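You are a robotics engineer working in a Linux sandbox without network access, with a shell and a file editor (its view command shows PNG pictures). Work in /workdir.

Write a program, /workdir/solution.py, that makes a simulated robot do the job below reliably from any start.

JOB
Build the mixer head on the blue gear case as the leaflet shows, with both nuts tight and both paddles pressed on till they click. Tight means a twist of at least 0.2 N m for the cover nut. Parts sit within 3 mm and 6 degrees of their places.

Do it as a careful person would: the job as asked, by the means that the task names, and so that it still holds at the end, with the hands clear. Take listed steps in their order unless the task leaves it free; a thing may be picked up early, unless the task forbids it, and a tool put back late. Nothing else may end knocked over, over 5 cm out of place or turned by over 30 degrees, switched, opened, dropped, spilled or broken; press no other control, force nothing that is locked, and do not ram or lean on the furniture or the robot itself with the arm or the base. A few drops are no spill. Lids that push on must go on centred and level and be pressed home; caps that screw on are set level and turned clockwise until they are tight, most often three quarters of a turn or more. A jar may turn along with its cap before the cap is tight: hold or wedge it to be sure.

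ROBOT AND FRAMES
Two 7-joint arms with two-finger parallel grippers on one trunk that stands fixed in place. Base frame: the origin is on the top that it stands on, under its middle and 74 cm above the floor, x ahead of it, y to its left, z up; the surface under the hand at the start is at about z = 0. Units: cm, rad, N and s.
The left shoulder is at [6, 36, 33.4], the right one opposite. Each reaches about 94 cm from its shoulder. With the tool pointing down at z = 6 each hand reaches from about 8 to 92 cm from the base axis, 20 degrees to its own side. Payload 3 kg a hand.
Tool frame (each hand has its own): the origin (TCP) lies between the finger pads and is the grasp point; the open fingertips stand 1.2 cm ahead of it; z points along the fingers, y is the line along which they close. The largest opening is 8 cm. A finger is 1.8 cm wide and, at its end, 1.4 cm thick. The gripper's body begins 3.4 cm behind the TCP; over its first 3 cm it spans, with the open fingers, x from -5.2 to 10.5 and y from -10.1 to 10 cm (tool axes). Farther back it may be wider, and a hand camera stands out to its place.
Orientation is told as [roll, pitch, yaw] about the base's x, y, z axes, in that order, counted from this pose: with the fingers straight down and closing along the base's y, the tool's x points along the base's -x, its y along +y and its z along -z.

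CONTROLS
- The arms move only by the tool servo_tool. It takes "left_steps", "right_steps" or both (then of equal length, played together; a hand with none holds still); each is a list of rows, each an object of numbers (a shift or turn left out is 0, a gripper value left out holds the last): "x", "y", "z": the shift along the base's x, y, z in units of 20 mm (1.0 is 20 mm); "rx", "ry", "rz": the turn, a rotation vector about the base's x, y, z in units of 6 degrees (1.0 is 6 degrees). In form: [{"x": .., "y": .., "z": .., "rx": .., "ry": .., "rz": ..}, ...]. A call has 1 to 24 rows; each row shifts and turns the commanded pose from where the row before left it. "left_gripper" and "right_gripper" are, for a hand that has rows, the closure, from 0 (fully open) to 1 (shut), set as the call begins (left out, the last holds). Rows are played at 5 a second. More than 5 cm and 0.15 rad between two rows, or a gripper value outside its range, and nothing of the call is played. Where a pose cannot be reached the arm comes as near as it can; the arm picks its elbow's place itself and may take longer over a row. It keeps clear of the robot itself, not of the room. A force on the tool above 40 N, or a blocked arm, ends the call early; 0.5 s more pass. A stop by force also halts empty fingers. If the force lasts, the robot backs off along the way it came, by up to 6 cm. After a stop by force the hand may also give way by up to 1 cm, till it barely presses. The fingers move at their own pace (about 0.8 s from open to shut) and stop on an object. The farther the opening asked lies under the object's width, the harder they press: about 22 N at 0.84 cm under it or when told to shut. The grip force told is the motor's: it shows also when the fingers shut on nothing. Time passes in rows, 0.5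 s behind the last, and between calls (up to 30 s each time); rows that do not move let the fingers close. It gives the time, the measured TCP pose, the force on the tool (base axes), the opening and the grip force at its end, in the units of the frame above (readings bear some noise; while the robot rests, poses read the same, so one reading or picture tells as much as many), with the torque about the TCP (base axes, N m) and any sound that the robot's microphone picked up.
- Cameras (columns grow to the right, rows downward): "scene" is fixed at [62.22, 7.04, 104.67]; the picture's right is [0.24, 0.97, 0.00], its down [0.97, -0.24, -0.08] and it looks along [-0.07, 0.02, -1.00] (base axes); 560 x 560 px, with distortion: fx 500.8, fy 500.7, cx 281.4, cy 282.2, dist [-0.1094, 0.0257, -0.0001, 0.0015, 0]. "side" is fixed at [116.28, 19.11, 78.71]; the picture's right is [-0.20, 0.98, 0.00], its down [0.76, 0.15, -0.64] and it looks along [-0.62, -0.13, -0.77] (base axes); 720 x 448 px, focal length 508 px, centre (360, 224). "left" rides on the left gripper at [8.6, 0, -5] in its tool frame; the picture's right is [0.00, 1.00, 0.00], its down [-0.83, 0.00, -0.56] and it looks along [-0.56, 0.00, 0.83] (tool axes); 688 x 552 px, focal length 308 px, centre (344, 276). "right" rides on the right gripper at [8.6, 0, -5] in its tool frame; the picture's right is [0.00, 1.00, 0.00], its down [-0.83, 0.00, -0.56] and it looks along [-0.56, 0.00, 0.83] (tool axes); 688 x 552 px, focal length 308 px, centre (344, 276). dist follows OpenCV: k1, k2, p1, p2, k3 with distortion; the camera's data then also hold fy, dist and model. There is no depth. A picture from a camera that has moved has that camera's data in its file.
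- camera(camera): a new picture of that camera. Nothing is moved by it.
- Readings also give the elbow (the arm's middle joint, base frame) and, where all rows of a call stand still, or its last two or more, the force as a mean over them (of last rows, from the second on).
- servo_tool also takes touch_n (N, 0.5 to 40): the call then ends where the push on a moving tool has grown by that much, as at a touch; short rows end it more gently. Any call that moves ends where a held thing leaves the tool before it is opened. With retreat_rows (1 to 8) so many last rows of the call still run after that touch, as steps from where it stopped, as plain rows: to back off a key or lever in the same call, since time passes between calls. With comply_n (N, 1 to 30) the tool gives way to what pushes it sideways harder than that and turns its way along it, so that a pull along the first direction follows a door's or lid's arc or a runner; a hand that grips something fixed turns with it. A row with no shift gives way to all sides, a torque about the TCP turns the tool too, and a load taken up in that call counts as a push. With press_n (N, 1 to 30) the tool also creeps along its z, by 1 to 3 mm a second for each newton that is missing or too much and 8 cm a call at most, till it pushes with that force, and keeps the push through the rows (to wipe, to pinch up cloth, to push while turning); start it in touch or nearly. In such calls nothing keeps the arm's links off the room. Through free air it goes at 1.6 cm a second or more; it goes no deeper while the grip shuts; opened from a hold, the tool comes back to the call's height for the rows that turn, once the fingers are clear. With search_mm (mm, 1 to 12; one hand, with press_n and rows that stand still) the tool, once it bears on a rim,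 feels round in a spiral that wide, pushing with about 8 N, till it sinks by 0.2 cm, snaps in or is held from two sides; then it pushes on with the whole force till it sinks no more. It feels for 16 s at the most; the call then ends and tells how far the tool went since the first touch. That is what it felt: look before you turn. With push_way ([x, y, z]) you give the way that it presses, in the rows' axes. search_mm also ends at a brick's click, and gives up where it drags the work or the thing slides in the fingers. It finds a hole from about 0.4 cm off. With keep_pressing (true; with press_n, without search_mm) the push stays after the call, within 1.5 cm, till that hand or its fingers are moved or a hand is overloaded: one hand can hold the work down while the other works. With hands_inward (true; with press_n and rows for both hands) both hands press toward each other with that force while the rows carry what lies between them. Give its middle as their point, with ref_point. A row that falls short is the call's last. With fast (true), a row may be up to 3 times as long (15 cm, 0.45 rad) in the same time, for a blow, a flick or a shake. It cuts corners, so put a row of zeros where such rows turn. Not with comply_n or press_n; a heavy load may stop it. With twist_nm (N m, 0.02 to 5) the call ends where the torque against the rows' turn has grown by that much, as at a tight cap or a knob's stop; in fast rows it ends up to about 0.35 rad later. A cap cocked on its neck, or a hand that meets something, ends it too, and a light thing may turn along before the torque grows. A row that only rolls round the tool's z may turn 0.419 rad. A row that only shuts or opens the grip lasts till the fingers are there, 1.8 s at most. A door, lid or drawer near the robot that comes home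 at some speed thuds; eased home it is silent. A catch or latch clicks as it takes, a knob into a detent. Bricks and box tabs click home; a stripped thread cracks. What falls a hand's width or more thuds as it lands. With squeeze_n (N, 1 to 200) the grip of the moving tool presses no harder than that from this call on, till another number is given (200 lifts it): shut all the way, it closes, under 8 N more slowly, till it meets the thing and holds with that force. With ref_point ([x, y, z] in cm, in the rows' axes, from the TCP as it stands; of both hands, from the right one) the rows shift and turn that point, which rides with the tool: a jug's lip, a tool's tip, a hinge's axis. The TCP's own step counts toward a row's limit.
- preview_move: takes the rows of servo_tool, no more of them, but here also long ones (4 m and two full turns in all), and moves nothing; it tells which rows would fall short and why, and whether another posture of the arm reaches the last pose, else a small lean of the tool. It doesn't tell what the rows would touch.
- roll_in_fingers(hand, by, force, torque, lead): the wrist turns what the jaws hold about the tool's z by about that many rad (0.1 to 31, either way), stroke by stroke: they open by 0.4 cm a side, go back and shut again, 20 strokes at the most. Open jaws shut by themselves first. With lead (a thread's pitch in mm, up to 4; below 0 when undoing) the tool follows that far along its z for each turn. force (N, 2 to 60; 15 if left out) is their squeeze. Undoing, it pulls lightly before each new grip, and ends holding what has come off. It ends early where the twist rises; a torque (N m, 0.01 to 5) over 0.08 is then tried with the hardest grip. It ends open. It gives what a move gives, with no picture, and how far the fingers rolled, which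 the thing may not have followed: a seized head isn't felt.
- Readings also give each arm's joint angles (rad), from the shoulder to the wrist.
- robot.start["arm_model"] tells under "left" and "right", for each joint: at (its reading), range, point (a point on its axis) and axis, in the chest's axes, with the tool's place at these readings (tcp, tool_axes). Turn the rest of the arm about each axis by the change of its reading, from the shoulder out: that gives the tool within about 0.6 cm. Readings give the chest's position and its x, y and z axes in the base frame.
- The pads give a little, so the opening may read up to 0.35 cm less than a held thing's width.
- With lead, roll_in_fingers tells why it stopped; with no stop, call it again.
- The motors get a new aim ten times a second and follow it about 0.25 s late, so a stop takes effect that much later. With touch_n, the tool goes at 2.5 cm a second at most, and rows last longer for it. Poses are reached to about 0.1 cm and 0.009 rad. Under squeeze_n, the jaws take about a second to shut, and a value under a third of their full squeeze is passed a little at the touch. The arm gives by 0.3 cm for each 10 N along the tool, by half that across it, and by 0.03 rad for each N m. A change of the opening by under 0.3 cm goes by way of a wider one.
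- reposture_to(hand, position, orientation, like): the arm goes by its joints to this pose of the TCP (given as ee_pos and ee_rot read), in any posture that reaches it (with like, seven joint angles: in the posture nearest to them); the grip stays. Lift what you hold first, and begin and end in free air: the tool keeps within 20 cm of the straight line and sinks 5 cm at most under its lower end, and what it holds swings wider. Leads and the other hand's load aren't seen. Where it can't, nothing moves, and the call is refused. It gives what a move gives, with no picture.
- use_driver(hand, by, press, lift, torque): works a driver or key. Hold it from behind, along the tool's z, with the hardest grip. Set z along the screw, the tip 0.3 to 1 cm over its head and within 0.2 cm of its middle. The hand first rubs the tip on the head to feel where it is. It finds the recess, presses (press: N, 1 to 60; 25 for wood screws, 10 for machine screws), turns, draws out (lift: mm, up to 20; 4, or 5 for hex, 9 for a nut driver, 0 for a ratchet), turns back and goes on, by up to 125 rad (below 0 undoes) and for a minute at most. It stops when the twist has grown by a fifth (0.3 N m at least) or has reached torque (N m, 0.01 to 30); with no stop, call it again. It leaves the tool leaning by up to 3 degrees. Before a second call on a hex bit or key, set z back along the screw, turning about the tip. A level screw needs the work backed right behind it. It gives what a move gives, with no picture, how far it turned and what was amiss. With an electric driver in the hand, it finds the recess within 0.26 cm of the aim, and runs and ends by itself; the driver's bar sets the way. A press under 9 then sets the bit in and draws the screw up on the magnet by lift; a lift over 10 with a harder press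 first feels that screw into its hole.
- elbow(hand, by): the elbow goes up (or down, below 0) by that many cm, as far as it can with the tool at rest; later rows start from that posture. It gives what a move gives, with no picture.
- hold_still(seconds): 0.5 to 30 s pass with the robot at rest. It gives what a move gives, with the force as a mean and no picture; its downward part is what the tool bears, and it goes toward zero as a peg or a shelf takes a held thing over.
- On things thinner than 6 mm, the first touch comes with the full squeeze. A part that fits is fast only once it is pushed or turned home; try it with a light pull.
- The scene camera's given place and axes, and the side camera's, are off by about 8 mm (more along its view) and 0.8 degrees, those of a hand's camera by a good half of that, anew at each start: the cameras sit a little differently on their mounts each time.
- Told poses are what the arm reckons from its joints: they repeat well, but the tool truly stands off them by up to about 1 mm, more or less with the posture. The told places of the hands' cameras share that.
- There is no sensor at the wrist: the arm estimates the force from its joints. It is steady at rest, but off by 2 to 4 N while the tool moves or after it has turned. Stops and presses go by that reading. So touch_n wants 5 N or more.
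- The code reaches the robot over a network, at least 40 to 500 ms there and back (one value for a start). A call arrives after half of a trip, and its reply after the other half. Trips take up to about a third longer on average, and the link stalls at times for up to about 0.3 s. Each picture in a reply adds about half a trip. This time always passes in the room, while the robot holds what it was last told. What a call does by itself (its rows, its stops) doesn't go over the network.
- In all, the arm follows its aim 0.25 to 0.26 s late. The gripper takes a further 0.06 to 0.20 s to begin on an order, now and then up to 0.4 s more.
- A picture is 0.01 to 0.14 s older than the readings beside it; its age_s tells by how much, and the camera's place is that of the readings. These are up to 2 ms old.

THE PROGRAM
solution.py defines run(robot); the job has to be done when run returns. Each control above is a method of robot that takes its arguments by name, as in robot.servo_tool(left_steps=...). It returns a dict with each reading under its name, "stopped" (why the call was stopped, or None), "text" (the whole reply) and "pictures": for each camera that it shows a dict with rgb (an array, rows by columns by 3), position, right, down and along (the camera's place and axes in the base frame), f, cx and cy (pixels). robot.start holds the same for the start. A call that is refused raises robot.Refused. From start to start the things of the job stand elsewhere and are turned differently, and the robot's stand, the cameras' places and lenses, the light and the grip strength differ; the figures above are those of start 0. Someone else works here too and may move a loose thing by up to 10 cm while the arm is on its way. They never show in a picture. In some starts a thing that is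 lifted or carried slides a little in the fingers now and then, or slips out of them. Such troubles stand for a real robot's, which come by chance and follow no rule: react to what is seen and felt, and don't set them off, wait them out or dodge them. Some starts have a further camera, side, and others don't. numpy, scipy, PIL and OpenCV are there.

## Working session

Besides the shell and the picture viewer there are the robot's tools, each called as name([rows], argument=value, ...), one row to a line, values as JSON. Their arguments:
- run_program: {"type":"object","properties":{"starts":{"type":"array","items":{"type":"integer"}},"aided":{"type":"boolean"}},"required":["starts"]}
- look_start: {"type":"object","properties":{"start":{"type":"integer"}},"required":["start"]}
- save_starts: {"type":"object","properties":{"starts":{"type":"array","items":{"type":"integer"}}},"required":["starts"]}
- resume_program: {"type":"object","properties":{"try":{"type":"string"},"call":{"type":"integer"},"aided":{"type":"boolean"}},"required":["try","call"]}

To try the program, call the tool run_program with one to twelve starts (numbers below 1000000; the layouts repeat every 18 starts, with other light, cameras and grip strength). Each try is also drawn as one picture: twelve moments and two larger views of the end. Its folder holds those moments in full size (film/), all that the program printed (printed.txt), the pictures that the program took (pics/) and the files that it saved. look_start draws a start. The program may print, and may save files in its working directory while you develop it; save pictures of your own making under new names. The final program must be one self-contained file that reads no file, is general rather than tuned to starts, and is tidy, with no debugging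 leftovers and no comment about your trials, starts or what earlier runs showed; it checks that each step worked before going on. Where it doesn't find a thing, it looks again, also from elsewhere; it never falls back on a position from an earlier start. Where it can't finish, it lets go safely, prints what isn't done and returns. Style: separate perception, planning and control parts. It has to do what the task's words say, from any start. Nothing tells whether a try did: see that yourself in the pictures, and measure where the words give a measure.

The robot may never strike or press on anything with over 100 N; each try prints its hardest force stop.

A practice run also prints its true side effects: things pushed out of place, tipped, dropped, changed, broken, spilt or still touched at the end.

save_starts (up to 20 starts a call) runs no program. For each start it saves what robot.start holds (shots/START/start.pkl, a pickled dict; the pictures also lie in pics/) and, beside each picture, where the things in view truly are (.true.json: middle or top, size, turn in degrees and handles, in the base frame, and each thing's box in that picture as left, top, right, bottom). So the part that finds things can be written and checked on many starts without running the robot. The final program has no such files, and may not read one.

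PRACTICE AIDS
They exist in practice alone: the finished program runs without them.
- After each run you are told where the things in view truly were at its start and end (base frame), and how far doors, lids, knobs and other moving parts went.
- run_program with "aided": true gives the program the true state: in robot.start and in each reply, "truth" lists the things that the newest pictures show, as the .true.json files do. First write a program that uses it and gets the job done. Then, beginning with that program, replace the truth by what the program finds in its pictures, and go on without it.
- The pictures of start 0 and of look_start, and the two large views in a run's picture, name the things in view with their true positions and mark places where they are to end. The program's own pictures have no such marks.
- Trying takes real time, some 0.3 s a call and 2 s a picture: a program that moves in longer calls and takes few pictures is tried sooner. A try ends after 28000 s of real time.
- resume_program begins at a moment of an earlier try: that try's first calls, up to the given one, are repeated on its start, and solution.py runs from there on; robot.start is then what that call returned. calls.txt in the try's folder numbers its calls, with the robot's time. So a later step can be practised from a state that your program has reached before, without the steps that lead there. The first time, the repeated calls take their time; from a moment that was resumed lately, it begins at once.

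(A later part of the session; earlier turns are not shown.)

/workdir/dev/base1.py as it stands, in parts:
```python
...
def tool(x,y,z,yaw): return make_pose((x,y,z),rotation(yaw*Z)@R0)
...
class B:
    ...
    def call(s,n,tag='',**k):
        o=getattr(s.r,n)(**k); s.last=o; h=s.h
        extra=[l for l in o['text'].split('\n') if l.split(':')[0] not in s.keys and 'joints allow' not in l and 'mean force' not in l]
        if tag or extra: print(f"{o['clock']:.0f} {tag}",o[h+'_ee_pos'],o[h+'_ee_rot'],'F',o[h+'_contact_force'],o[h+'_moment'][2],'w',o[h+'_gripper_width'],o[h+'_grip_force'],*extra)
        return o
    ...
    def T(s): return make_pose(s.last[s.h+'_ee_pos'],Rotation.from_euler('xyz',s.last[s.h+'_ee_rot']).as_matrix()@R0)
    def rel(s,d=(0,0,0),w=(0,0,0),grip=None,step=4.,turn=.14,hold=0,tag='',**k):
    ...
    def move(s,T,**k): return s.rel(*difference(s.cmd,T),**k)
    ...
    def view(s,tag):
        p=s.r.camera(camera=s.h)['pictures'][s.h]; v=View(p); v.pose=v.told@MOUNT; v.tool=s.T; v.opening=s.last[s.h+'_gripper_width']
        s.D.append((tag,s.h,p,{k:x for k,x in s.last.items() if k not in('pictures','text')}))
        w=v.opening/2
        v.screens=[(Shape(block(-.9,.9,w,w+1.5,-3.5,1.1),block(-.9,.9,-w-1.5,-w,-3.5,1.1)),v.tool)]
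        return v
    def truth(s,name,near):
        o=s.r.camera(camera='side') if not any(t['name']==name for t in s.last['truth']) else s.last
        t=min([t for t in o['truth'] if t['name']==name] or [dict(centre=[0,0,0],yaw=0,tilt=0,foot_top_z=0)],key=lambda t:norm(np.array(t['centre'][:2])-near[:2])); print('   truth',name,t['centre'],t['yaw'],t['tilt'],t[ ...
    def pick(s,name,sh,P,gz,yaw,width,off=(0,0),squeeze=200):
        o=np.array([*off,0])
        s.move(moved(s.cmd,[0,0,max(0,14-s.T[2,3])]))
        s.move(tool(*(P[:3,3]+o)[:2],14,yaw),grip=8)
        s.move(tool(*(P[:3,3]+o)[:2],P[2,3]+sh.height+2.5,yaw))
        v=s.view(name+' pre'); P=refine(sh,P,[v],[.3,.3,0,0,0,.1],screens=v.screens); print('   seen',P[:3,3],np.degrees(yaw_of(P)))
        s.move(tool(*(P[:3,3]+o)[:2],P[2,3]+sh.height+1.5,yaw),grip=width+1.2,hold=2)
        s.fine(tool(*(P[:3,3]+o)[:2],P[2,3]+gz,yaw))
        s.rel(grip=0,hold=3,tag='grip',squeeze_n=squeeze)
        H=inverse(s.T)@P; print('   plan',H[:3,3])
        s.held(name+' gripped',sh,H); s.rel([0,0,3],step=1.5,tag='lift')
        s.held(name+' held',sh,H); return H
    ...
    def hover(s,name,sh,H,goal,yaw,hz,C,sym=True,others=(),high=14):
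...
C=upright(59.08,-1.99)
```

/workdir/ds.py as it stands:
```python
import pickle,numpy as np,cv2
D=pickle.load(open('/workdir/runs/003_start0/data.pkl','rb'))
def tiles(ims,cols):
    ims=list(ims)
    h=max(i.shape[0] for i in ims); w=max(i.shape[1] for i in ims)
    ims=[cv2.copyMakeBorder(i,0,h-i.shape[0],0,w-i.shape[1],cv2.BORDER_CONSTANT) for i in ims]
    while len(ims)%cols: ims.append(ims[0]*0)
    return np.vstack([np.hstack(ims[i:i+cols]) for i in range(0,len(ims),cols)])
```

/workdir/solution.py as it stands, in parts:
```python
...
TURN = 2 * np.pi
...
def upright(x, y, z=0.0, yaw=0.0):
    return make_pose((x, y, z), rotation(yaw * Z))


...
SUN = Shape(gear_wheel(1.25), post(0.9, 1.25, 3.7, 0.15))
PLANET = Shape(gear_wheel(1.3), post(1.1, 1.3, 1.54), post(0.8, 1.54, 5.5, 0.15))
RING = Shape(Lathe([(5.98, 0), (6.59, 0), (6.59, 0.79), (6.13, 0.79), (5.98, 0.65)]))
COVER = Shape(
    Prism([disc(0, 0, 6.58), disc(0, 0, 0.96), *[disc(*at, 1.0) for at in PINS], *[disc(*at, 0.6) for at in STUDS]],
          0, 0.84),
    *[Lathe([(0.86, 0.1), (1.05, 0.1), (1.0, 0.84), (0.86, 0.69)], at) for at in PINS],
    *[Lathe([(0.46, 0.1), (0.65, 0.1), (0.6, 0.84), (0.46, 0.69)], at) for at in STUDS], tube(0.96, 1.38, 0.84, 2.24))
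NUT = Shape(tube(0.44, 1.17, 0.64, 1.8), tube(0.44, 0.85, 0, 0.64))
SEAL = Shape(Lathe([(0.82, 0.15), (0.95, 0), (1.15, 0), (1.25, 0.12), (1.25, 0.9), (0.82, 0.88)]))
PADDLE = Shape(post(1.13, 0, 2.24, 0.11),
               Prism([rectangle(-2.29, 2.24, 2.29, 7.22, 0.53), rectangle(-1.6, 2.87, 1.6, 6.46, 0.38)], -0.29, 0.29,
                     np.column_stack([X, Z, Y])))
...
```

resume_program(try="004_start0", call=142, aided=true)

```text
start 0: the program ran to its end; ended at 460 s after 80 calls; force stops 0; side effects: none; picture: runs/005_start0/film.png
truly, at the start (base frame, cm): sun gear middle [56.6, 16.8, 1.8], turned 18.0 degrees; bronze bush middle [63.0, 18.4, 0.8], turned -138.0 degrees; planet gear middle [77.1, 25.8, 2.8], turned -145.0 degrees; shaft seal middle [36.0, 8.5, 0.5], turned -81.0 degrees; bronze bush middle [67.7, 17.6, 0.8], turned 46.0 degrees; planet gear middle [81.1, 17.3, 2.8], turned 110.0 degrees; shaft seal middle [54.0, -17.9, 0.5], turned -88.0 degrees; sealing ring middle [80.6, 3.0, 0.4], turned -19.0 degrees; gear cover middle [39.8, -3.3, 1.1], turned 180.0 degrees; cover nut middle [54.1, 7.6, 0.9], turned -131.0 degrees; mixing paddle middle [24.5, 13.8, 3.6], turned -143.0 degrees; cover nut middle [31.4, -17.6, 0.9], turned 167.0 degrees; mixing paddle middle [25.6, -2.3, 3.6], turned -2.0 degrees; leaflet middle [63.6, -31.6, 13.3], turned 180.0 degrees
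truly, at the end (base frame, cm): sun gear middle [59.0, -2.0, 5.1], turned 1.0 degrees; bronze bush middle [62.2, -2.0, 3.8], turned -140.0 degrees; planet gear middle [62.2, -2.0, 6.1], turned -124.0 degrees; shaft seal middle [36.0, 8.5, 0.5], turned -81.0 degrees; bronze bush middle [55.8, -2.0, 3.8], turned 43.0 degrees; planet gear middle [55.8, -2.1, 6.1], turned 122.0 degrees; shaft seal middle [54.0, -17.9, 0.5], turned -88.0 degrees; sealing ring middle [59.0, -2.0, 4.6], turned -19.0 degrees; gear cover middle [59.0, -2.1, 6.1], turned -180.0 degrees; cover nut middle [59.0, 2.4, 6.9], turned 116.0 degrees; mixing paddle middle [24.5, 13.8, 3.6], turned -143.0 degrees; cover nut middle [31.4, -17.6, 0.9], turned 167.0 degrees; mixing paddle middle [25.6, -2.3, 3.6], turned -2.0 degrees; leaflet middle [63.6, -31.6, 13.3], turned 180.0 degrees; paddle holder middle [19.6, -4.3, 1.2], turned 162.0 degrees
68, 1.24] [0.0, 0.005, -1.571] F [-0.1, -1.8, -2.3] 0.15 w 2.28 21.6
   plan [-0.02  0.13  1.24]
   held [0.01 0.15 1.21] axis [10.96  0.57] sup 0.47
216 lift [54.05, 7.73, 4.29] [0.0, 0.005, -1.571] F [0.0, -2.3, -3.8] 0.09 w 2.28 22.1
   held [-0.01  0.15  1.2 ] axis [15.11 -0.53] sup 0.48
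   held [0.06 0.16 1.27] axis [-1.26  3.4 ] sup 0.46
   case [59.1  -1.94  0.02]
   fine 0 [ 0.04 -0.99  5.5 ] [-2.    2.   -1.42]
   seat tool at [58.96  2.47  7.1 ]
222 touch [58.96, 2.56, 7.94] [0.004, 0.011, -1.567] F [0.0, -0.5, 1.7] -0.01 w 2.24 21.5 stopped in row 4 (left hand): the force on the tool changed by as much as was asked; the commanded pose now lies on the row's line, as far along as the tool got
   truth cover nut [59.0, 2.4, 7.5] -121.0 0 [6.6, 8.4]
223 press [58.96, 2.56, 7.94] [0.004, 0.011, -1.566] F [2.4, 1.0, 3.2] -0.03 w 2.24 21.9
   truth cover nut [59.0, 2.4, 7.5] -121.0 0 [6.5, 8.4]
224 turn [59.03, 2.55, 7.93] [0.005, 0.012, -2.068] F [5.1, 1.0, 1.1] 0.1 w 2.24 22.3
   truth cover nut [59.0, 2.4, 7.4] -150.0 0 [6.5, 8.3]
226 turn [59.08, 2.5, 7.91] [0.003, 0.012, -2.568] F [4.1, -0.5, 2.0] -0.01 w 2.24 22.1
   truth cover nut [59.0, 2.4, 7.4] -179.0 0 [6.5, 8.3]
227 turn [59.1, 2.45, 7.89] [0.004, 0.016, -3.072] F [6.4, -1.4, 5.4] 0.1 w 2.24 21.9
   truth cover nut [59.0, 2.4, 7.4] 152.0 0 [6.5, 8.3]
229 turn [59.06, 2.36, 7.91] [0.003, 0.021, 2.716] F [5.6, -4.1, 4.5] 0.03 w 2.24 21.9
   truth cover nut [59.0, 2.4, 7.4] 124.0 0 [6.5, 8.3]
230 turn [59.02, 2.32, 7.89] [0.002, 0.018, 2.218] F [3.4, -3.1, 5.0] -0.05 w 2.24 21.7
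   truth cover nut [59.0, 2.4, 7.4] 96.0 0 [6.5, 8.3]
264 roll [59.24, 2.41, 7.59] [-0.016, -0.007, 2.651] F [0.6, 5.2, 2.2] -0.01 w 3.6 0.2 fingers rolled: 6.283 strokes: 4
   truth cover nut [59.0, 2.4, 7.3] 96.0 0 [6.4, 8.2]
300 roll [58.76, 3.13, 7.35] [-0.012, -0.021, 1.819] F [0.8, -0.2, 0.4] 0.06 w 3.55 0.1 fingers rolled: 6.283 strokes: 4
   truth cover nut [59.0, 2.4, 7.2] 95.0 0 [6.3, 8.1]
336 roll [58.93, 2.38, 7.42] [-0.014, -0.026, 1.822] F [1.0, 0.6, -0.2] 0.02 w 3.6 0.1 fingers rolled: 6.283 strokes: 4
   truth cover nut [59.0, 2.4, 7.0] 150.0 0 [6.1, 7.9]
396 roll [58.96, 2.45, 7.25] [-0.019, -0.016, 1.805] F [0.8, 0.0, 1.0] -0.01 w 3.67 0.1 fingers rolled: 3.752 strokes: 7
   truth cover nut [59.0, 2.4, 7.0] -65.0 0 [6.1, 7.9]
460 roll [58.94, 2.42, 7.34] [-0.016, -0.009, 1.833] F [0.4, 0.6, -0.2] -0.04 w 5.58 0.0 fingers rolled: 3.142 strokes: 6
   truth cover nut [59.0, 2.4, 6.9] 116.0 0 [6.0, 7.8]
```

```bash
cd /workdir/runs; head -c -2400 005*/printed.txt
```

```text
155 table [65.02, 18.08, 1.16] [0.002, 0.002, -0.003] F [1.3, -0.2, 1.8] 0.03 w 2.01 0.0 stopped in row 11 (left hand): the force on the tool changed by as much as was asked; the commanded pose now lies on the row's line, as far along as the tool got
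156 push [65.03, 18.07, 1.16] [0.002, 0.002, -0.003] F [0.2, -0.3, 3.9] 0.01 w 2.01 0.0
157 push [65.03, 18.06, 1.16] [0.0, 0.002, -0.003] F [-2.1, 0.8, 8.2] 0.02 w 1.99 0.0
157 push [65.03, 18.06, 1.16] [0.0, 0.002, -0.003] F [-3.4, 1.2, 10.3] -0.01 w 1.99 0.1
   seen [80.72  2.92  0.  ] 0.0011484208612154532
   fine 0 [-0.28  0.21  0.7 ] [-0.72 -4.95  3.4 ]
167 grip [76.29, 7.34, 1.38] [0.004, 0.003, 0.782] F [1.2, 1.7, 1.7] 0.0 w 0.58 21.9
   plan [-0.03 -6.26  1.35]
   held [-0.09 -6.39  1.42] axis [6.63 3.06] sup 0.62
168 lift [76.28, 7.39, 4.41] [0.005, 0.003, 0.782] F [2.4, 2.0, 1.4] -0.11 w 0.58 21.9
   held [-0.08 -6.39  1.42] axis [ 3.1 -1. ] sup 0.66
   truth sealing ring [80.7, 2.9, 3.4] -19.0 0 [3.0, 3.8]
   held [-0.09 -6.4   1.42] axis [ 2.87 -0.84] sup 0.67
   held [-0.07 -6.39  1.45] axis [ 1.56 -5.99] sup 0.6
   case [59.11 -1.99 -0.01]
   fine 0 [-0.44 -0.08  0.87] [-0.51 -0.68 -0.68]
   seat tool at [54.58  2.52  5.61]
   truth sealing ring [59.0, -2.0, 5.8] -19.0 0 [5.4, 6.2]
176 touch [54.61, 2.53, 6.15] [0.0, 0.003, 0.775] F [0.0, 1.1, -0.8] -0.06 w 0.58 22.1 stopped in row 11 (left hand): the force on the tool changed by as much as was asked; the commanded pose now lies on the row's line, as far along as the tool got
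   truth sealing ring [59.0, -2.0, 5.1] -19.0 0 [4.7, 5.5]
178 open [54.61, 2.54, 6.15] [-0.002, 0.003, 0.775] F [0.8, 0.7, -0.9] -0.06 w 1.38 0.1
178 up [54.54, 2.55, 11.16] [-0.002, 0.003, 0.775] F [0.3, 0.7, -0.6] -0.19 w 1.38 0.0
   truth sealing ring [59.0, -2.0, 4.6] -19.0 0 [4.2, 5.0]
   seen [39.97 -3.23  0.  ] -0.08565996289280957
   fine 0 [-0.6  -0.86  0.1 ] [-2. -3.  2.]
188 grip [40.02, -3.14, 2.2] [0.0, 0.003, -0.002] F [-1.0, 0.9, -1.7] 0.07 w 2.79 22.4
   plan [ 0.04 -0.09  2.2 ]
   held [ 0.06 -0.02  2.21] axis [ 1.75 -2.73] sup 0.72
189 lift [39.95, -3.13, 5.14] [0.003, 0.005, 0.0] F [-0.8, 0.1, -6.5] 0.03 w 2.79 21.5
   held [ 0.05 -0.04  2.21] axis [ 2.87 -3.06] sup 0.71
   truth gear cover [39.8, -3.2, 4.0] -180.0 0 [2.9, 5.2]
   held [ 0.07 -0.02  2.22] axis [ 0.43 -2.2 ] sup 0.71
   case [59.09 -1.97 -0.03]
   fine 0 [0.27 0.2  0.08] [-2.   0.   1.5]
   seat tool at [59.14 -1.88  7.17]
200 touch [59.2, -1.93, 7.15] [0.002, 0.003, -0.002] F [0.7, -1.4, -1.7] -0.01 w 2.79 22.1 stopped in row 24 (left hand): the force on the tool changed by as much as was asked; the commanded pose now lies on the row's line, as far along as the tool got
   truth gear cover [59.0, -2.0, 6.1] -180.0 0 [5.0, 7.2]
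201 press [59.23, -1.92, 7.14] [0.0, 0.0, -0.002] F [-2.0, 0.3, 7.7] -0.17 w 2.79 22.1
   truth gear cover [59.0, -2.0, 6.1] 180.0 0 [5.0, 7.2]
203 open [59.22, -1.9, 7.15] [0.001, 0.004, -0.002] F [1.0, -0.2, 0.7] -0.11 w 3.59 0.1
204 up [59.12, -1.88, 11.56] [0.0, 0.004, -0.002] F [-0.2, -2.8, -0.8] -0.2 w 3.59 0.0
   truth gear cover [59.0, -2.0, 6.1] 180.0 0 [5.0, 7.2]
   seen [54.21  7.67  0.  ] -4.2691102495949426e-05
   fine 0 [ 1.42 -0.02  5.6 ] [-5.    2.    0.21]
214 grip [54.08, 7.68, 1.24] [0.0, 0.005, -1.571] F [-0.1, -1.8, -2.3] 0.15 w 2.28 21.6
   plan [-0.02  0.13  1.24]
   
```

```bash
cd /workdir; grep -n " 20[3-6]\." runs/005*/calls.txt; python3 - <<'E'
s=open('dev/base1.py').read()
s=s.replace("        s.move(tool(*(P[:3,3]+o)[:2],14,yaw),grip=8)\n","        s.move(tool(*(P[:3,3]+o)[:2],17,yaw),grip=8); s.rel(); s.cmd=s.T\n").replace("max(0,14-s.T[2,3])","max(0,17-s.T[2,3])")
s=s.replace("extra=[l for","extra=[l[:110] for")
open('dev/base1.py','w').write(s)
E
cat > dev/e5.py <<'E'
def run(robot):
    b=B(robot)
    gears=[(SUN,C@upright(0,0,3.3)),(PLANET,C@upright(3.2,0,3.3,TURN/32)),(PLANET,C@upright(-3.2,0,3.3,TURN/32)),(COVER,C@upright(0,0,5)),(RING,C@upright(0,0,4.2))]
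    try:
        H=b.pick('nut',NUT,upright(54.22,7.61),1.9,-TURN/4,2.3)
        H,g=b.hover('nut',NUT,H,C@upright(0,4.4,5.84),1.0,1.4,C,True,gears)
        b.rel([0,0,-1.5],step=.1,touch_n=7,tag='touch'); b.truth('cover nut',g[:3,3])
        b.rel([0,0,-.15])
        for i in range(10):
            q=b.last['left_joint angles'][6]; a=min(q+3.4,5.4)
            o=b.rel([0,0,-.125*a/TURN],w=[0,0,-a],turn=.3,twist_nm=.35,tag='turn'); b.truth('cover nut',g[:3,3])
            if o['stopped']:
                for k in range(4): b.rel(w=[0,0,-.1],turn=.05,tag='more'); b.truth('cover nut',g[:3,3])
            b.rel(grip=2.8,hold=1,tag='open' if o['stopped'] else '')
            if o['stopped']: break
            b.rel(w=[0,0,a],turn=.41); b.rel(grip=0,tag='grip')
        b.rel(w=[0,0,-.1],turn=.05,tag='free');b.rel(w=[0,0,.1],turn=.05,tag='free back')
        o=b.call('roll_in_fingers','roll',hand='left',by=1.,force=20,torque=.3,lead=1.25); b.truth('cover nut',g[:3,3]); b.cmd=b.T
        b.rel([0,0,5]); b.view('after'); b.rel(w=[0,0,-.5-b.last['left_joint angles'][6]],turn=.4)
        H=b.pick('seal',SEAL,upright(36.07,8.47),1.35,0,2.5)
        H,g=b.hover('seal',SEAL,H,C@upright(3.2,0,5.84),0,3.3,C,True,gears)
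        for k in range(9): b.rel([0,0,-.4],step=.15,tag='down')
        b.truth('shaft seal',g[:3,3])
        b.rel(grip=3.3,hold=2,tag='open'); b.rel([0,0,5],tag='up'); b.view('after'); b.rel(); b.truth('shaft seal',g[:3,3])
        H=b.pick('paddle',PADDLE,upright(24.62,13.81,0,np.radians(37)),6.9,np.radians(37),.6)
        H,g=b.hover('paddle',PADDLE,H,C@upright(3.2,0,6.8,TURN/32),TURN/32,2.4,C,False,gears,19)
        for k in range(10):
            o=b.rel([0,0,-.3],step=.15,tag='down')
            if k%2: b.truth('mixing paddle',g[:3,3])
            if o['left_contact_force'][2]>28: break
        b.view('pressed')
        for k in range(3): b.rel([0,0,.35],step=.15,tag='pull')
        b.truth('mixing paddle',g[:3,3])
        b.rel(grip=2,hold=2,tag='open'); b.rel([0,0,5],tag='up'); b.view('after'); b.rel(); b.truth('mixing paddle',g[:3,3])
    finally: pickle.dump(b.D,open('data.pkl','wb')); print(' '*2500)
E
cat src/{00,10,20,30}*.py dev/base1.py dev/e5.py > solution.py
```

```text
189:189 203.1 s servo_tool
190:190 204.2 s servo_tool
191:191 204.3 s camera
192:192 205.1 s servo_tool
193:193 205.9 s servo_tool
```

resume_program(try="005_start0", call=192, aided=true)

```text
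start 0: the program ran to its end; ended at 318 s after 93 calls; force stops 0; side effects: none; picture: runs/006_start0/film.png
truly, at the start (base frame, cm): sun gear middle [56.6, 16.8, 1.8], turned 18.0 degrees; bronze bush middle [63.0, 18.4, 0.8], turned -138.0 degrees; planet gear middle [77.1, 25.8, 2.8], turned -145.0 degrees; shaft seal middle [36.0, 8.5, 0.5], turned -81.0 degrees; bronze bush middle [67.7, 17.6, 0.8], turned 46.0 degrees; planet gear middle [81.1, 17.3, 2.8], turned 110.0 degrees; shaft seal middle [54.0, -17.9, 0.5], turned -88.0 degrees; sealing ring middle [80.6, 3.0, 0.4], turned -19.0 degrees; gear cover middle [39.8, -3.3, 1.1], turned 180.0 degrees; cover nut middle [54.1, 7.6, 0.9], turned -131.0 degrees; mixing paddle middle [24.5, 13.8, 3.6], turned -143.0 degrees; cover nut middle [31.4, -17.6, 0.9], turned 167.0 degrees; mixing paddle middle [25.6, -2.3, 3.6], turned -2.0 degrees; leaflet middle [63.6, -31.6, 13.3], turned 180.0 degrees
truly, at the end (base frame, cm): sun gear middle [59.0, -2.0, 5.1], turned 0.0 degrees; planet gear middle [62.2, -2.0, 6.1], turned -124.0 degrees; shaft seal middle [62.1, -2.0, 6.3], turned -80.0 degrees; planet gear middle [55.8, -2.0, 6.1], turned 124.0 degrees; shaft seal middle [54.0, -17.9, 0.5], turned -88.0 degrees; sealing ring middle [59.0, -2.0, 4.6], turned -19.0 degrees; gear cover middle [59.0, -2.0, 6.1], turned 180.0 degrees; cover nut middle [59.0, 2.4, 7.4], turned 149.0 degrees; mixing paddle middle [62.2, -2.0, 10.8], turned -169.0 degrees; cover nut middle [31.4, -17.6, 0.9], turned 167.0 degrees; mixing paddle middle [25.6, -2.3, 3.6], turned -2.0 degrees; leaflet middle [63.6, -31.6, 13.3], turned 180.0 degrees
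```

```bash
cd /workdir/runs; cat 006*/printed.txt | sed 's/ *$//'
```

```text
   seen [54.21  7.7   0.  ] -6.360666032129587e-05
   fine 0 [ 0.42 -0.08 -0.2 ] [ 2.   4.  -1.8]
216 grip [54.17, 7.69, 1.9] [-0.003, 0.0, -1.571] F [-0.1, -0.7, -3.8] 0.23 w 2.28 22.0
   plan [0.01 0.05 1.9 ]
   held [-0.02  0.07  1.88] axis [ 0.16 -3.04] sup 0.37
217 lift [54.21, 7.68, 4.86] [-0.003, 0.0, -1.571] F [-1.6, -4.0, -4.1] 0.15 w 2.28 21.7
   held [-0.11  0.11  1.86] axis [  7.97 -10.27] sup 0.42
   held [-0.04  0.05  1.88] axis [-0.68 -2.13] sup 0.32
   case [59.1  -1.99  0.01]
   fine 0 [-0.27  0.31 -0.4 ] [-3.32 -1.41 -0.28]
   seat tool at [59.15  2.4   7.75]
228 touch [58.98, 2.44, 8.49] [0.003, -0.002, 0.991] F [-3.5, 2.2, 1.8] 0.0 w 2.28 22.3 stopped in row 10 (left hand): the force on the tool changed by as much as was asked; the commanded pose now l
   truth cover nut [59.0, 2.4, 7.5] 15.0 0 [6.5, 8.4]
232 turn [58.96, 2.26, 8.44] [-0.009, 0.003, -1.674] F [-2.4, -0.4, -9.3] 0.32 w 2.24 21.8 stopped in row 11 (left hand): the torque grew by the amount asked; the commanded pose is now the measured one
   truth cover nut [59.0, 2.4, 7.4] -131.0 0 [6.5, 8.3]
233 more [58.94, 2.26, 8.44] [-0.011, 0.004, -1.775] F [-2.1, 0.8, -8.4] 0.36 w 2.24 21.8
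   truth cover nut [59.0, 2.4, 7.4] -137.0 0 [6.5, 8.3]
234 more [58.93, 2.27, 8.43] [-0.01, 0.003, -1.871] F [-1.9, 1.3, -8.3] 0.32 w 2.24 21.8
   truth cover nut [59.0, 2.4, 7.4] -142.0 0 [6.5, 8.3]
235 more [58.92, 2.27, 8.43] [-0.011, 0.003, -1.969] F [-1.8, 0.8, -7.6] 0.38 w 2.24 21.9
   truth cover nut [59.0, 2.4, 7.4] -148.0 0 [6.5, 8.3]
236 more [58.91, 2.27, 8.42] [-0.011, 0.005, -2.073] F [-5.9, 1.2, -7.1] 0.33 w 2.24 22.6
   truth cover nut [59.0, 2.4, 7.4] -154.0 0 [6.5, 8.3]
238 open [58.91, 2.28, 8.41] [-0.011, 0.005, -2.073] F [-2.2, 1.0, -9.3] 0.32 w 2.86 0.0
239 free [58.99, 2.25, 8.39] [-0.009, 0.005, -2.171] F [-2.9, -0.6, -7.8] 0.36 w 2.86 0.1
240 free back [59.02, 2.29, 8.48] [-0.01, 0.005, -2.071] F [-2.7, 0.4, -7.9] 0.22 w 2.86 0.0
246 roll [58.89, 2.37, 8.44] [-0.01, -0.005, -3.07] F [-2.2, -0.4, -9.0] 0.44 w 3.55 0.0 fingers rolled: 0.995 strokes: 1
   truth cover nut [59.0, 2.4, 7.4] 149.0 0 [6.5, 8.3]
   seen [36.05  8.48  0.  ] 0.00014862508992493807
   fine 0 [0.48 0.32 0.2 ] [ 4. -0.  2.]
259 grip [36.0, 8.45, 1.35] [-0.004, 0.0, -0.002] F [-2.1, -0.9, -1.9] 0.09 w 2.41 22.3
   plan [-0.05  0.04  1.35]
   held [-0.08 -0.02  1.32] axis [ 6.98 -0.48] sup 0.7
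260 lift [36.0, 8.41, 4.36] [-0.004, 0.0, -0.002] F [-0.7, -1.5, -6.4] 0.06 w 2.41 22.2
   held [-0.15 -0.02  1.36] axis [11.13 -1.02] sup 0.74
   held [-0.12 -0.02  1.36] axis [10.26 -1.36] sup 0.75
   case [59.05 -1.96  0.03]
   fine 0 [0.59 1.01 0.55] [ 7.    2.   -0.03]
   seat tool at [62.2  -1.99  7.22]
267 down [62.13, -2.07, 10.1] [-0.011, -0.002, 0.0] F [-2.1, -0.9, -2.9] 0.2 w 2.41 22.2
269 down [62.14, -2.04, 9.69] [-0.011, -0.002, 0.0] F [-1.1, 0.1, -4.5] 0.21 w 2.41 22.3
270 down [62.17, -2.02, 9.3] [-0.011, -0.002, 0.0] F [1.2, -0.4, -5.8] 0.13 w 2.41 22.2
271 down [62.18, -2.1, 8.94] [-0.011, -0.002, -0.002] F [-0.9, 1.5, -4.4] 0.15 w 2.41 21.6
272 down [62.18, -2.07, 8.52] [-0.011, -0.002, -0.002] F [1.2, -0.7, -4.7] 0.14 w 2.41 22.3
273 down [62.1, -2.02, 8.14] [-0.011, -0.002, -0.002] F [0.1, -0.7, -5.1] 0.13 w 2.41 22.3
275 down [62.14, -2.03, 7.75] [-0.011, -0.002, 0.0] F [1.2, 2.2, -4.1] 0.1 w 2.41 21.8
276 down [62.17, -2.04, 7.41] [-0.011, -0.002, 0.0] F [-1.1, 0.3, -4.5] 0.19 w 2.41 21.9
277 down [62.18, -2.04, 7.12] [-0.009, -0.002, 0.0] F [-2.6, -0.4, -1.4] 0.12 w 2.41 22.2
   truth shaft seal [62.2, -2.1, 6.3] -81.0 1 [5.8, 6.7]
278 open [62.19, -2.05, 6.99] [-0.009, -0.002, 0.0] F [-0.8, -1.4, -3.8] 0.1 w 3.32 0.0
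280 up [62.11, -2.11, 11.95] [-0.009, -0.002, 0.0] F [-0.8, 0.8, -4.5] 0.14 w 3.32 0.0
   truth shaft seal [62.2, -2.1, 6.3] -81.0 0 [5.8, 6.7]
   seen [24.61 13.81  0.  ] 37.117153619759144
   fine 0 [ 0.34 -0.   -0.3 ] [-4.   -3.    3.77]
292 grip [24.58, 13.83, 6.93] [0.004, 0.0, 0.642] F [-0.3, 2.6, -2.9] 0.02 w 0.56 21.9
   plan [-0.02 -0.06  6.93]
   held [-0.02 -0.1   6.84] axis [18.73 -2.39] sup 0.74
293 lift [24.56, 13.87, 9.97] [0.002, 0.0, 0.642] F [0.1, 1.1, -4.0] 0.01 w 0.56 22.3
   held [ 0.   -0.09  6.9 ] axis [15.27 -4.61] sup 0.77
   held [-0.06 -0.04  6.82] axis [17.86 -3.53] sup 0.72
   case [59.05 -2.01  0.  ]
   fine 0 [0.13 0.16 0.03] [3.18 4.68 3.69]
   seat tool at [62.23 -1.97 13.73]
302 down [62.2, -1.97, 15.89] [0.0, -0.002, 0.187] F [0.0, 0.2, -4.9] 0.08 w 0.56 21.6
303 down [62.21, -1.97, 15.55] [0.0, -0.004, 0.187] F [-0.8, 0.2, -4.9] 0.05 w 0.56 21.8
   truth mixing paddle [62.2, -2.0, 12.3] -169.0 0 [8.7, 15.9]
304 down [62.21, -1.99, 15.29] [0.0, -0.004, 0.187] F [0.5, -0.6, -4.3] 0.06 w 0.56 22.4
305 down [62.24, -1.99, 14.97] [0.0, -0.004, 0.187] F [0.3, 0.0, -5.2] 0.07 w 0.56 22.1
   truth mixing paddle [62.2, -2.0, 11.8] -169.0 0 [8.2, 15.4]
306 down [62.25, -2.0, 14.71] [0.0, -0.002, 0.187] F [-1.7, 0.2, -3.7] 0.09 w 0.56 22.5
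307 down [62.23, -1.98, 14.39] [0.0, -0.002, 0.187] F [0.0, -0.6, -4.8] 0.14 w 0.56 21.4
   truth mixing paddle [62.2, -2.0, 11.2] -169.0 0 [7.6, 14.8]
308 down [62.24, -1.98, 14.18] [0.0, -0.002, 0.187] F [-1.0, 0.0, -1.9] 0.13 w 0.56 22.2
309 down [62.24, -1.96, 14.07] [-0.002, 0.0, 0.187] F [-1.1, -0.3, 2.6] 0.13 w 0.56 22.4 heard: snap
   truth mixing paddle [62.2, -2.0, 10.8] -169.0 0 [7.2, 14.4]
310 down [62.28, -2.0, 14.06] [-0.002, -0.005, 0.187] F [-2.2, -0.2, 8.9] 0.08 w 0.56 21.8
311 down [62.33, -2.03, 14.04] [-0.003, -0.005, 0.187] F [-1.2, 1.2, 11.4] 0.09 w 0.58 22.1
   truth mixing paddle [62.2, -2.1, 10.8] -169.0 0 [7.2, 14.5]
312 pull [62.33, -2.01, 14.04] [-0.002, -0.007, 0.188] F [-1.1, 0.3, 6.2] 0.09 w 0.56 22.5
314 pull [62.26, -1.94, 14.05] [0.0, -0.007, 0.188] F [1.3, 0.3, -0.5] 0.08 w 0.56 22.0
315 pull [62.2, -1.94, 14.15] [0.001, -0.005, 0.187] F [0.0, 1.0, -7.0] 0.03 w 0.56 21.6
   truth mixing paddle [62.1, -2.0, 10.9] -169.0 0 [7.3, 14.5]
316 open [62.24, -1.95, 14.26] [0.004, -0.002, 0.188] F [-0.2, -0.5, -5.0] -0.01 w 1.96 0.0
317 up [62.19, -1.89, 19.2] [0.004, -0.002, 0.188] F [-1.9, -0.6, -6.2] -0.02 w 1.96 0.0
   truth mixing paddle [62.2, -2.0, 10.8] -169.0 0 [7.2, 14.4]
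```

```bash
cd /workdir; python3 -c "
from ds import *
D=sum([pickle.load(open(f'runs/00{k}_start0/data.pkl','rb')) for k in (4,5,6)],[])
d={x[0]:x for x in D}
def crop(k,s=2.2):
    im=d[k][2]['rgb'][::-1,::-1,::-1][70:290,344-120:344+120]
    return cv2.resize(im,None,fx=s,fy=s,interpolation=cv2.INTER_CUBIC)
cv2.imwrite('v/a.png',tiles([crop(k) for k in ('bush hover','sun hover','planet hover','ring hover','cover hover','nut hover','nut held','seal hover','paddle hover')],3))
"
cat > dev/e6.py <<'E'
def run(robot):
    b=B(robot)
    g=C@upright(0,4.4,5.84)
    try:
        b.rel([0,0,-.1]); n=0
        for i in range(12):
            a=4.8
            o=b.rel([0,0,-.125*a/TURN],w=[0,0,-a],turn=.3,tag='turn'); b.truth('cover nut',g[:3,3]); m=o['left_moment'][2]; print(o['left_joint angles'])
            if i>5: b.rel(tag='still')
            o=b.rel(grip=2.8,hold=1,tag='open')
            if m-o['left_moment'][2]>.15: n+=1
            if n==2: break
            o=b.rel(w=[0,0,a],turn=.41); b.rel(grip=0,tag='grip'); print(o['left_joint angles'])
        b.rel(w=[0,0,3],turn=.41); b.rel(w=[0,0,-.2],turn=.05,tag='free'); b.rel(grip=0,tag='grip')
        for k in range(5): b.rel(w=[0,0,-.03],turn=.01,tag='more')
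        b.truth('cover nut',g[:3,3])
        b.rel(grip=2.8,hold=1,tag='open');b.rel(w=[0,0,-.1],turn=.02,tag='free');b.rel(grip=0,tag='grip')
        b.rel(w=[0,0,-.4],turn=.02,twist_nm=.28,tag='twist');b.rel(grip=2.8,hold=1,tag='open')
        o=b.call('roll_in_fingers','roll',hand='left',by=1.,force=20,torque=.3,lead=1.25); b.truth('cover nut',g[:3,3]); print(o['text'][-400:])
        o=b.call('roll_in_fingers','roll',hand='left',by=1.,force=60,torque=.8,lead=1.25); b.truth('cover nut',g[:3,3]); print(o['text'][-400:])
        b.rel([0,0,5]); b.view('after')
    finally: pickle.dump(b.D,open('data.pkl','wb')); print(' '*2500)
E
cat src/{00,10,20,30}*.py dev/base1.py dev/e6.py > solution.py;  grep -n " 22[6-9]\." runs/006*/calls.txt
```

```text
209:209 227.7 s servo_tool
210:210 228.5 s servo_tool
```

View /workdir/v/a.png

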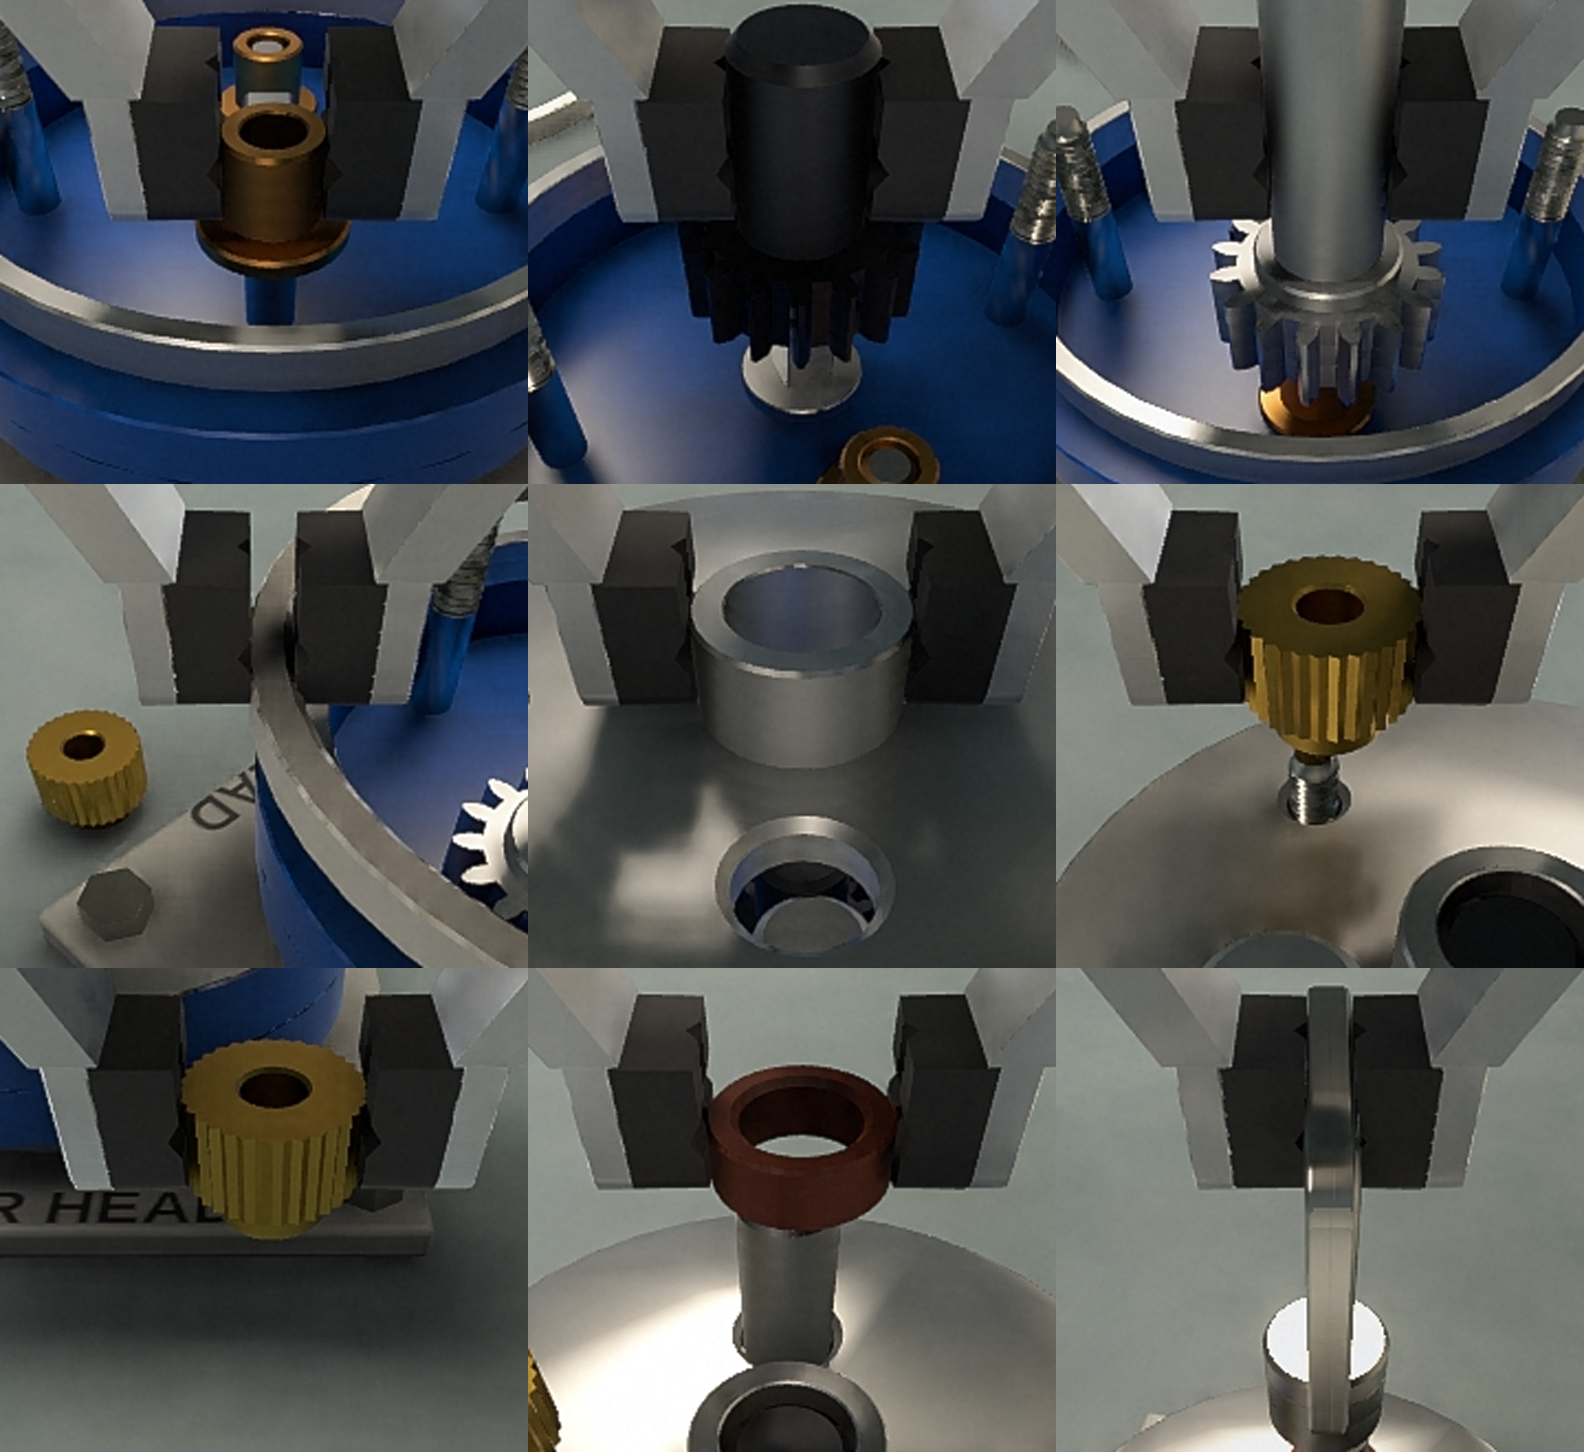

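resume_program(try="006_start0", call=209, aided=true)

```text
start 0: the program ran to its end; ended at 380 s after 72 calls; force stops 2, the hardest at 40 N; side effects: none; picture: runs/007_start0/film.png
truly, at the start (base frame, cm): sun gear middle [56.6, 16.8, 1.8], turned 18.0 degrees; bronze bush middle [63.0, 18.4, 0.8], turned -138.0 degrees; planet gear middle [77.1, 25.8, 2.8], turned -145.0 degrees; shaft seal middle [36.0, 8.5, 0.5], turned -81.0 degrees; bronze bush middle [67.7, 17.6, 0.8], turned 46.0 degrees; planet gear middle [81.1, 17.3, 2.8], turned 110.0 degrees; shaft seal middle [54.0, -17.9, 0.5], turned -88.0 degrees; sealing ring middle [80.6, 3.0, 0.4], turned -19.0 degrees; gear cover middle [39.8, -3.3, 1.1], turned 180.0 degrees; cover nut middle [54.1, 7.6, 0.9], turned -131.0 degrees; mixing paddle middle [24.5, 13.8, 3.6], turned -143.0 degrees; cover nut middle [31.4, -17.6, 0.9], turned 167.0 degrees; mixing paddle middle [25.6, -2.3, 3.6], turned -2.0 degrees; leaflet middle [63.6, -31.6, 13.3], turned 180.0 degrees
truly, at the end (base frame, cm): sun gear middle [59.0, -2.0, 5.1], turned 0.0 degrees; planet gear middle [62.3, -2.0, 6.1], turned -124.0 degrees; shaft seal middle [36.0, 8.5, 0.5], turned -81.0 degrees; planet gear middle [55.8, -2.0, 6.1], turned 125.0 degrees; shaft seal middle [54.0, -17.9, 0.5], turned -88.0 degrees; sealing ring middle [59.0, -2.0, 4.6], turned -19.0 degrees; gear cover middle [59.1, -2.0, 6.1], turned 180.0 degrees; cover nut middle [59.0, 2.4, 6.7], turned -12.0 degrees; mixing paddle middle [24.5, 13.8, 3.6], turned -143.0 degrees; cover nut middle [31.4, -17.6, 0.9], turned 167.0 degrees; mixing paddle middle [25.6, -2.3, 3.6], turned -2.0 degrees; leaflet middle [63.6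, -31.6, 13.3], turned 180.0 degrees; paddle holder middle [19.6, -4.3, 1.2], turned 162.0 degrees
```

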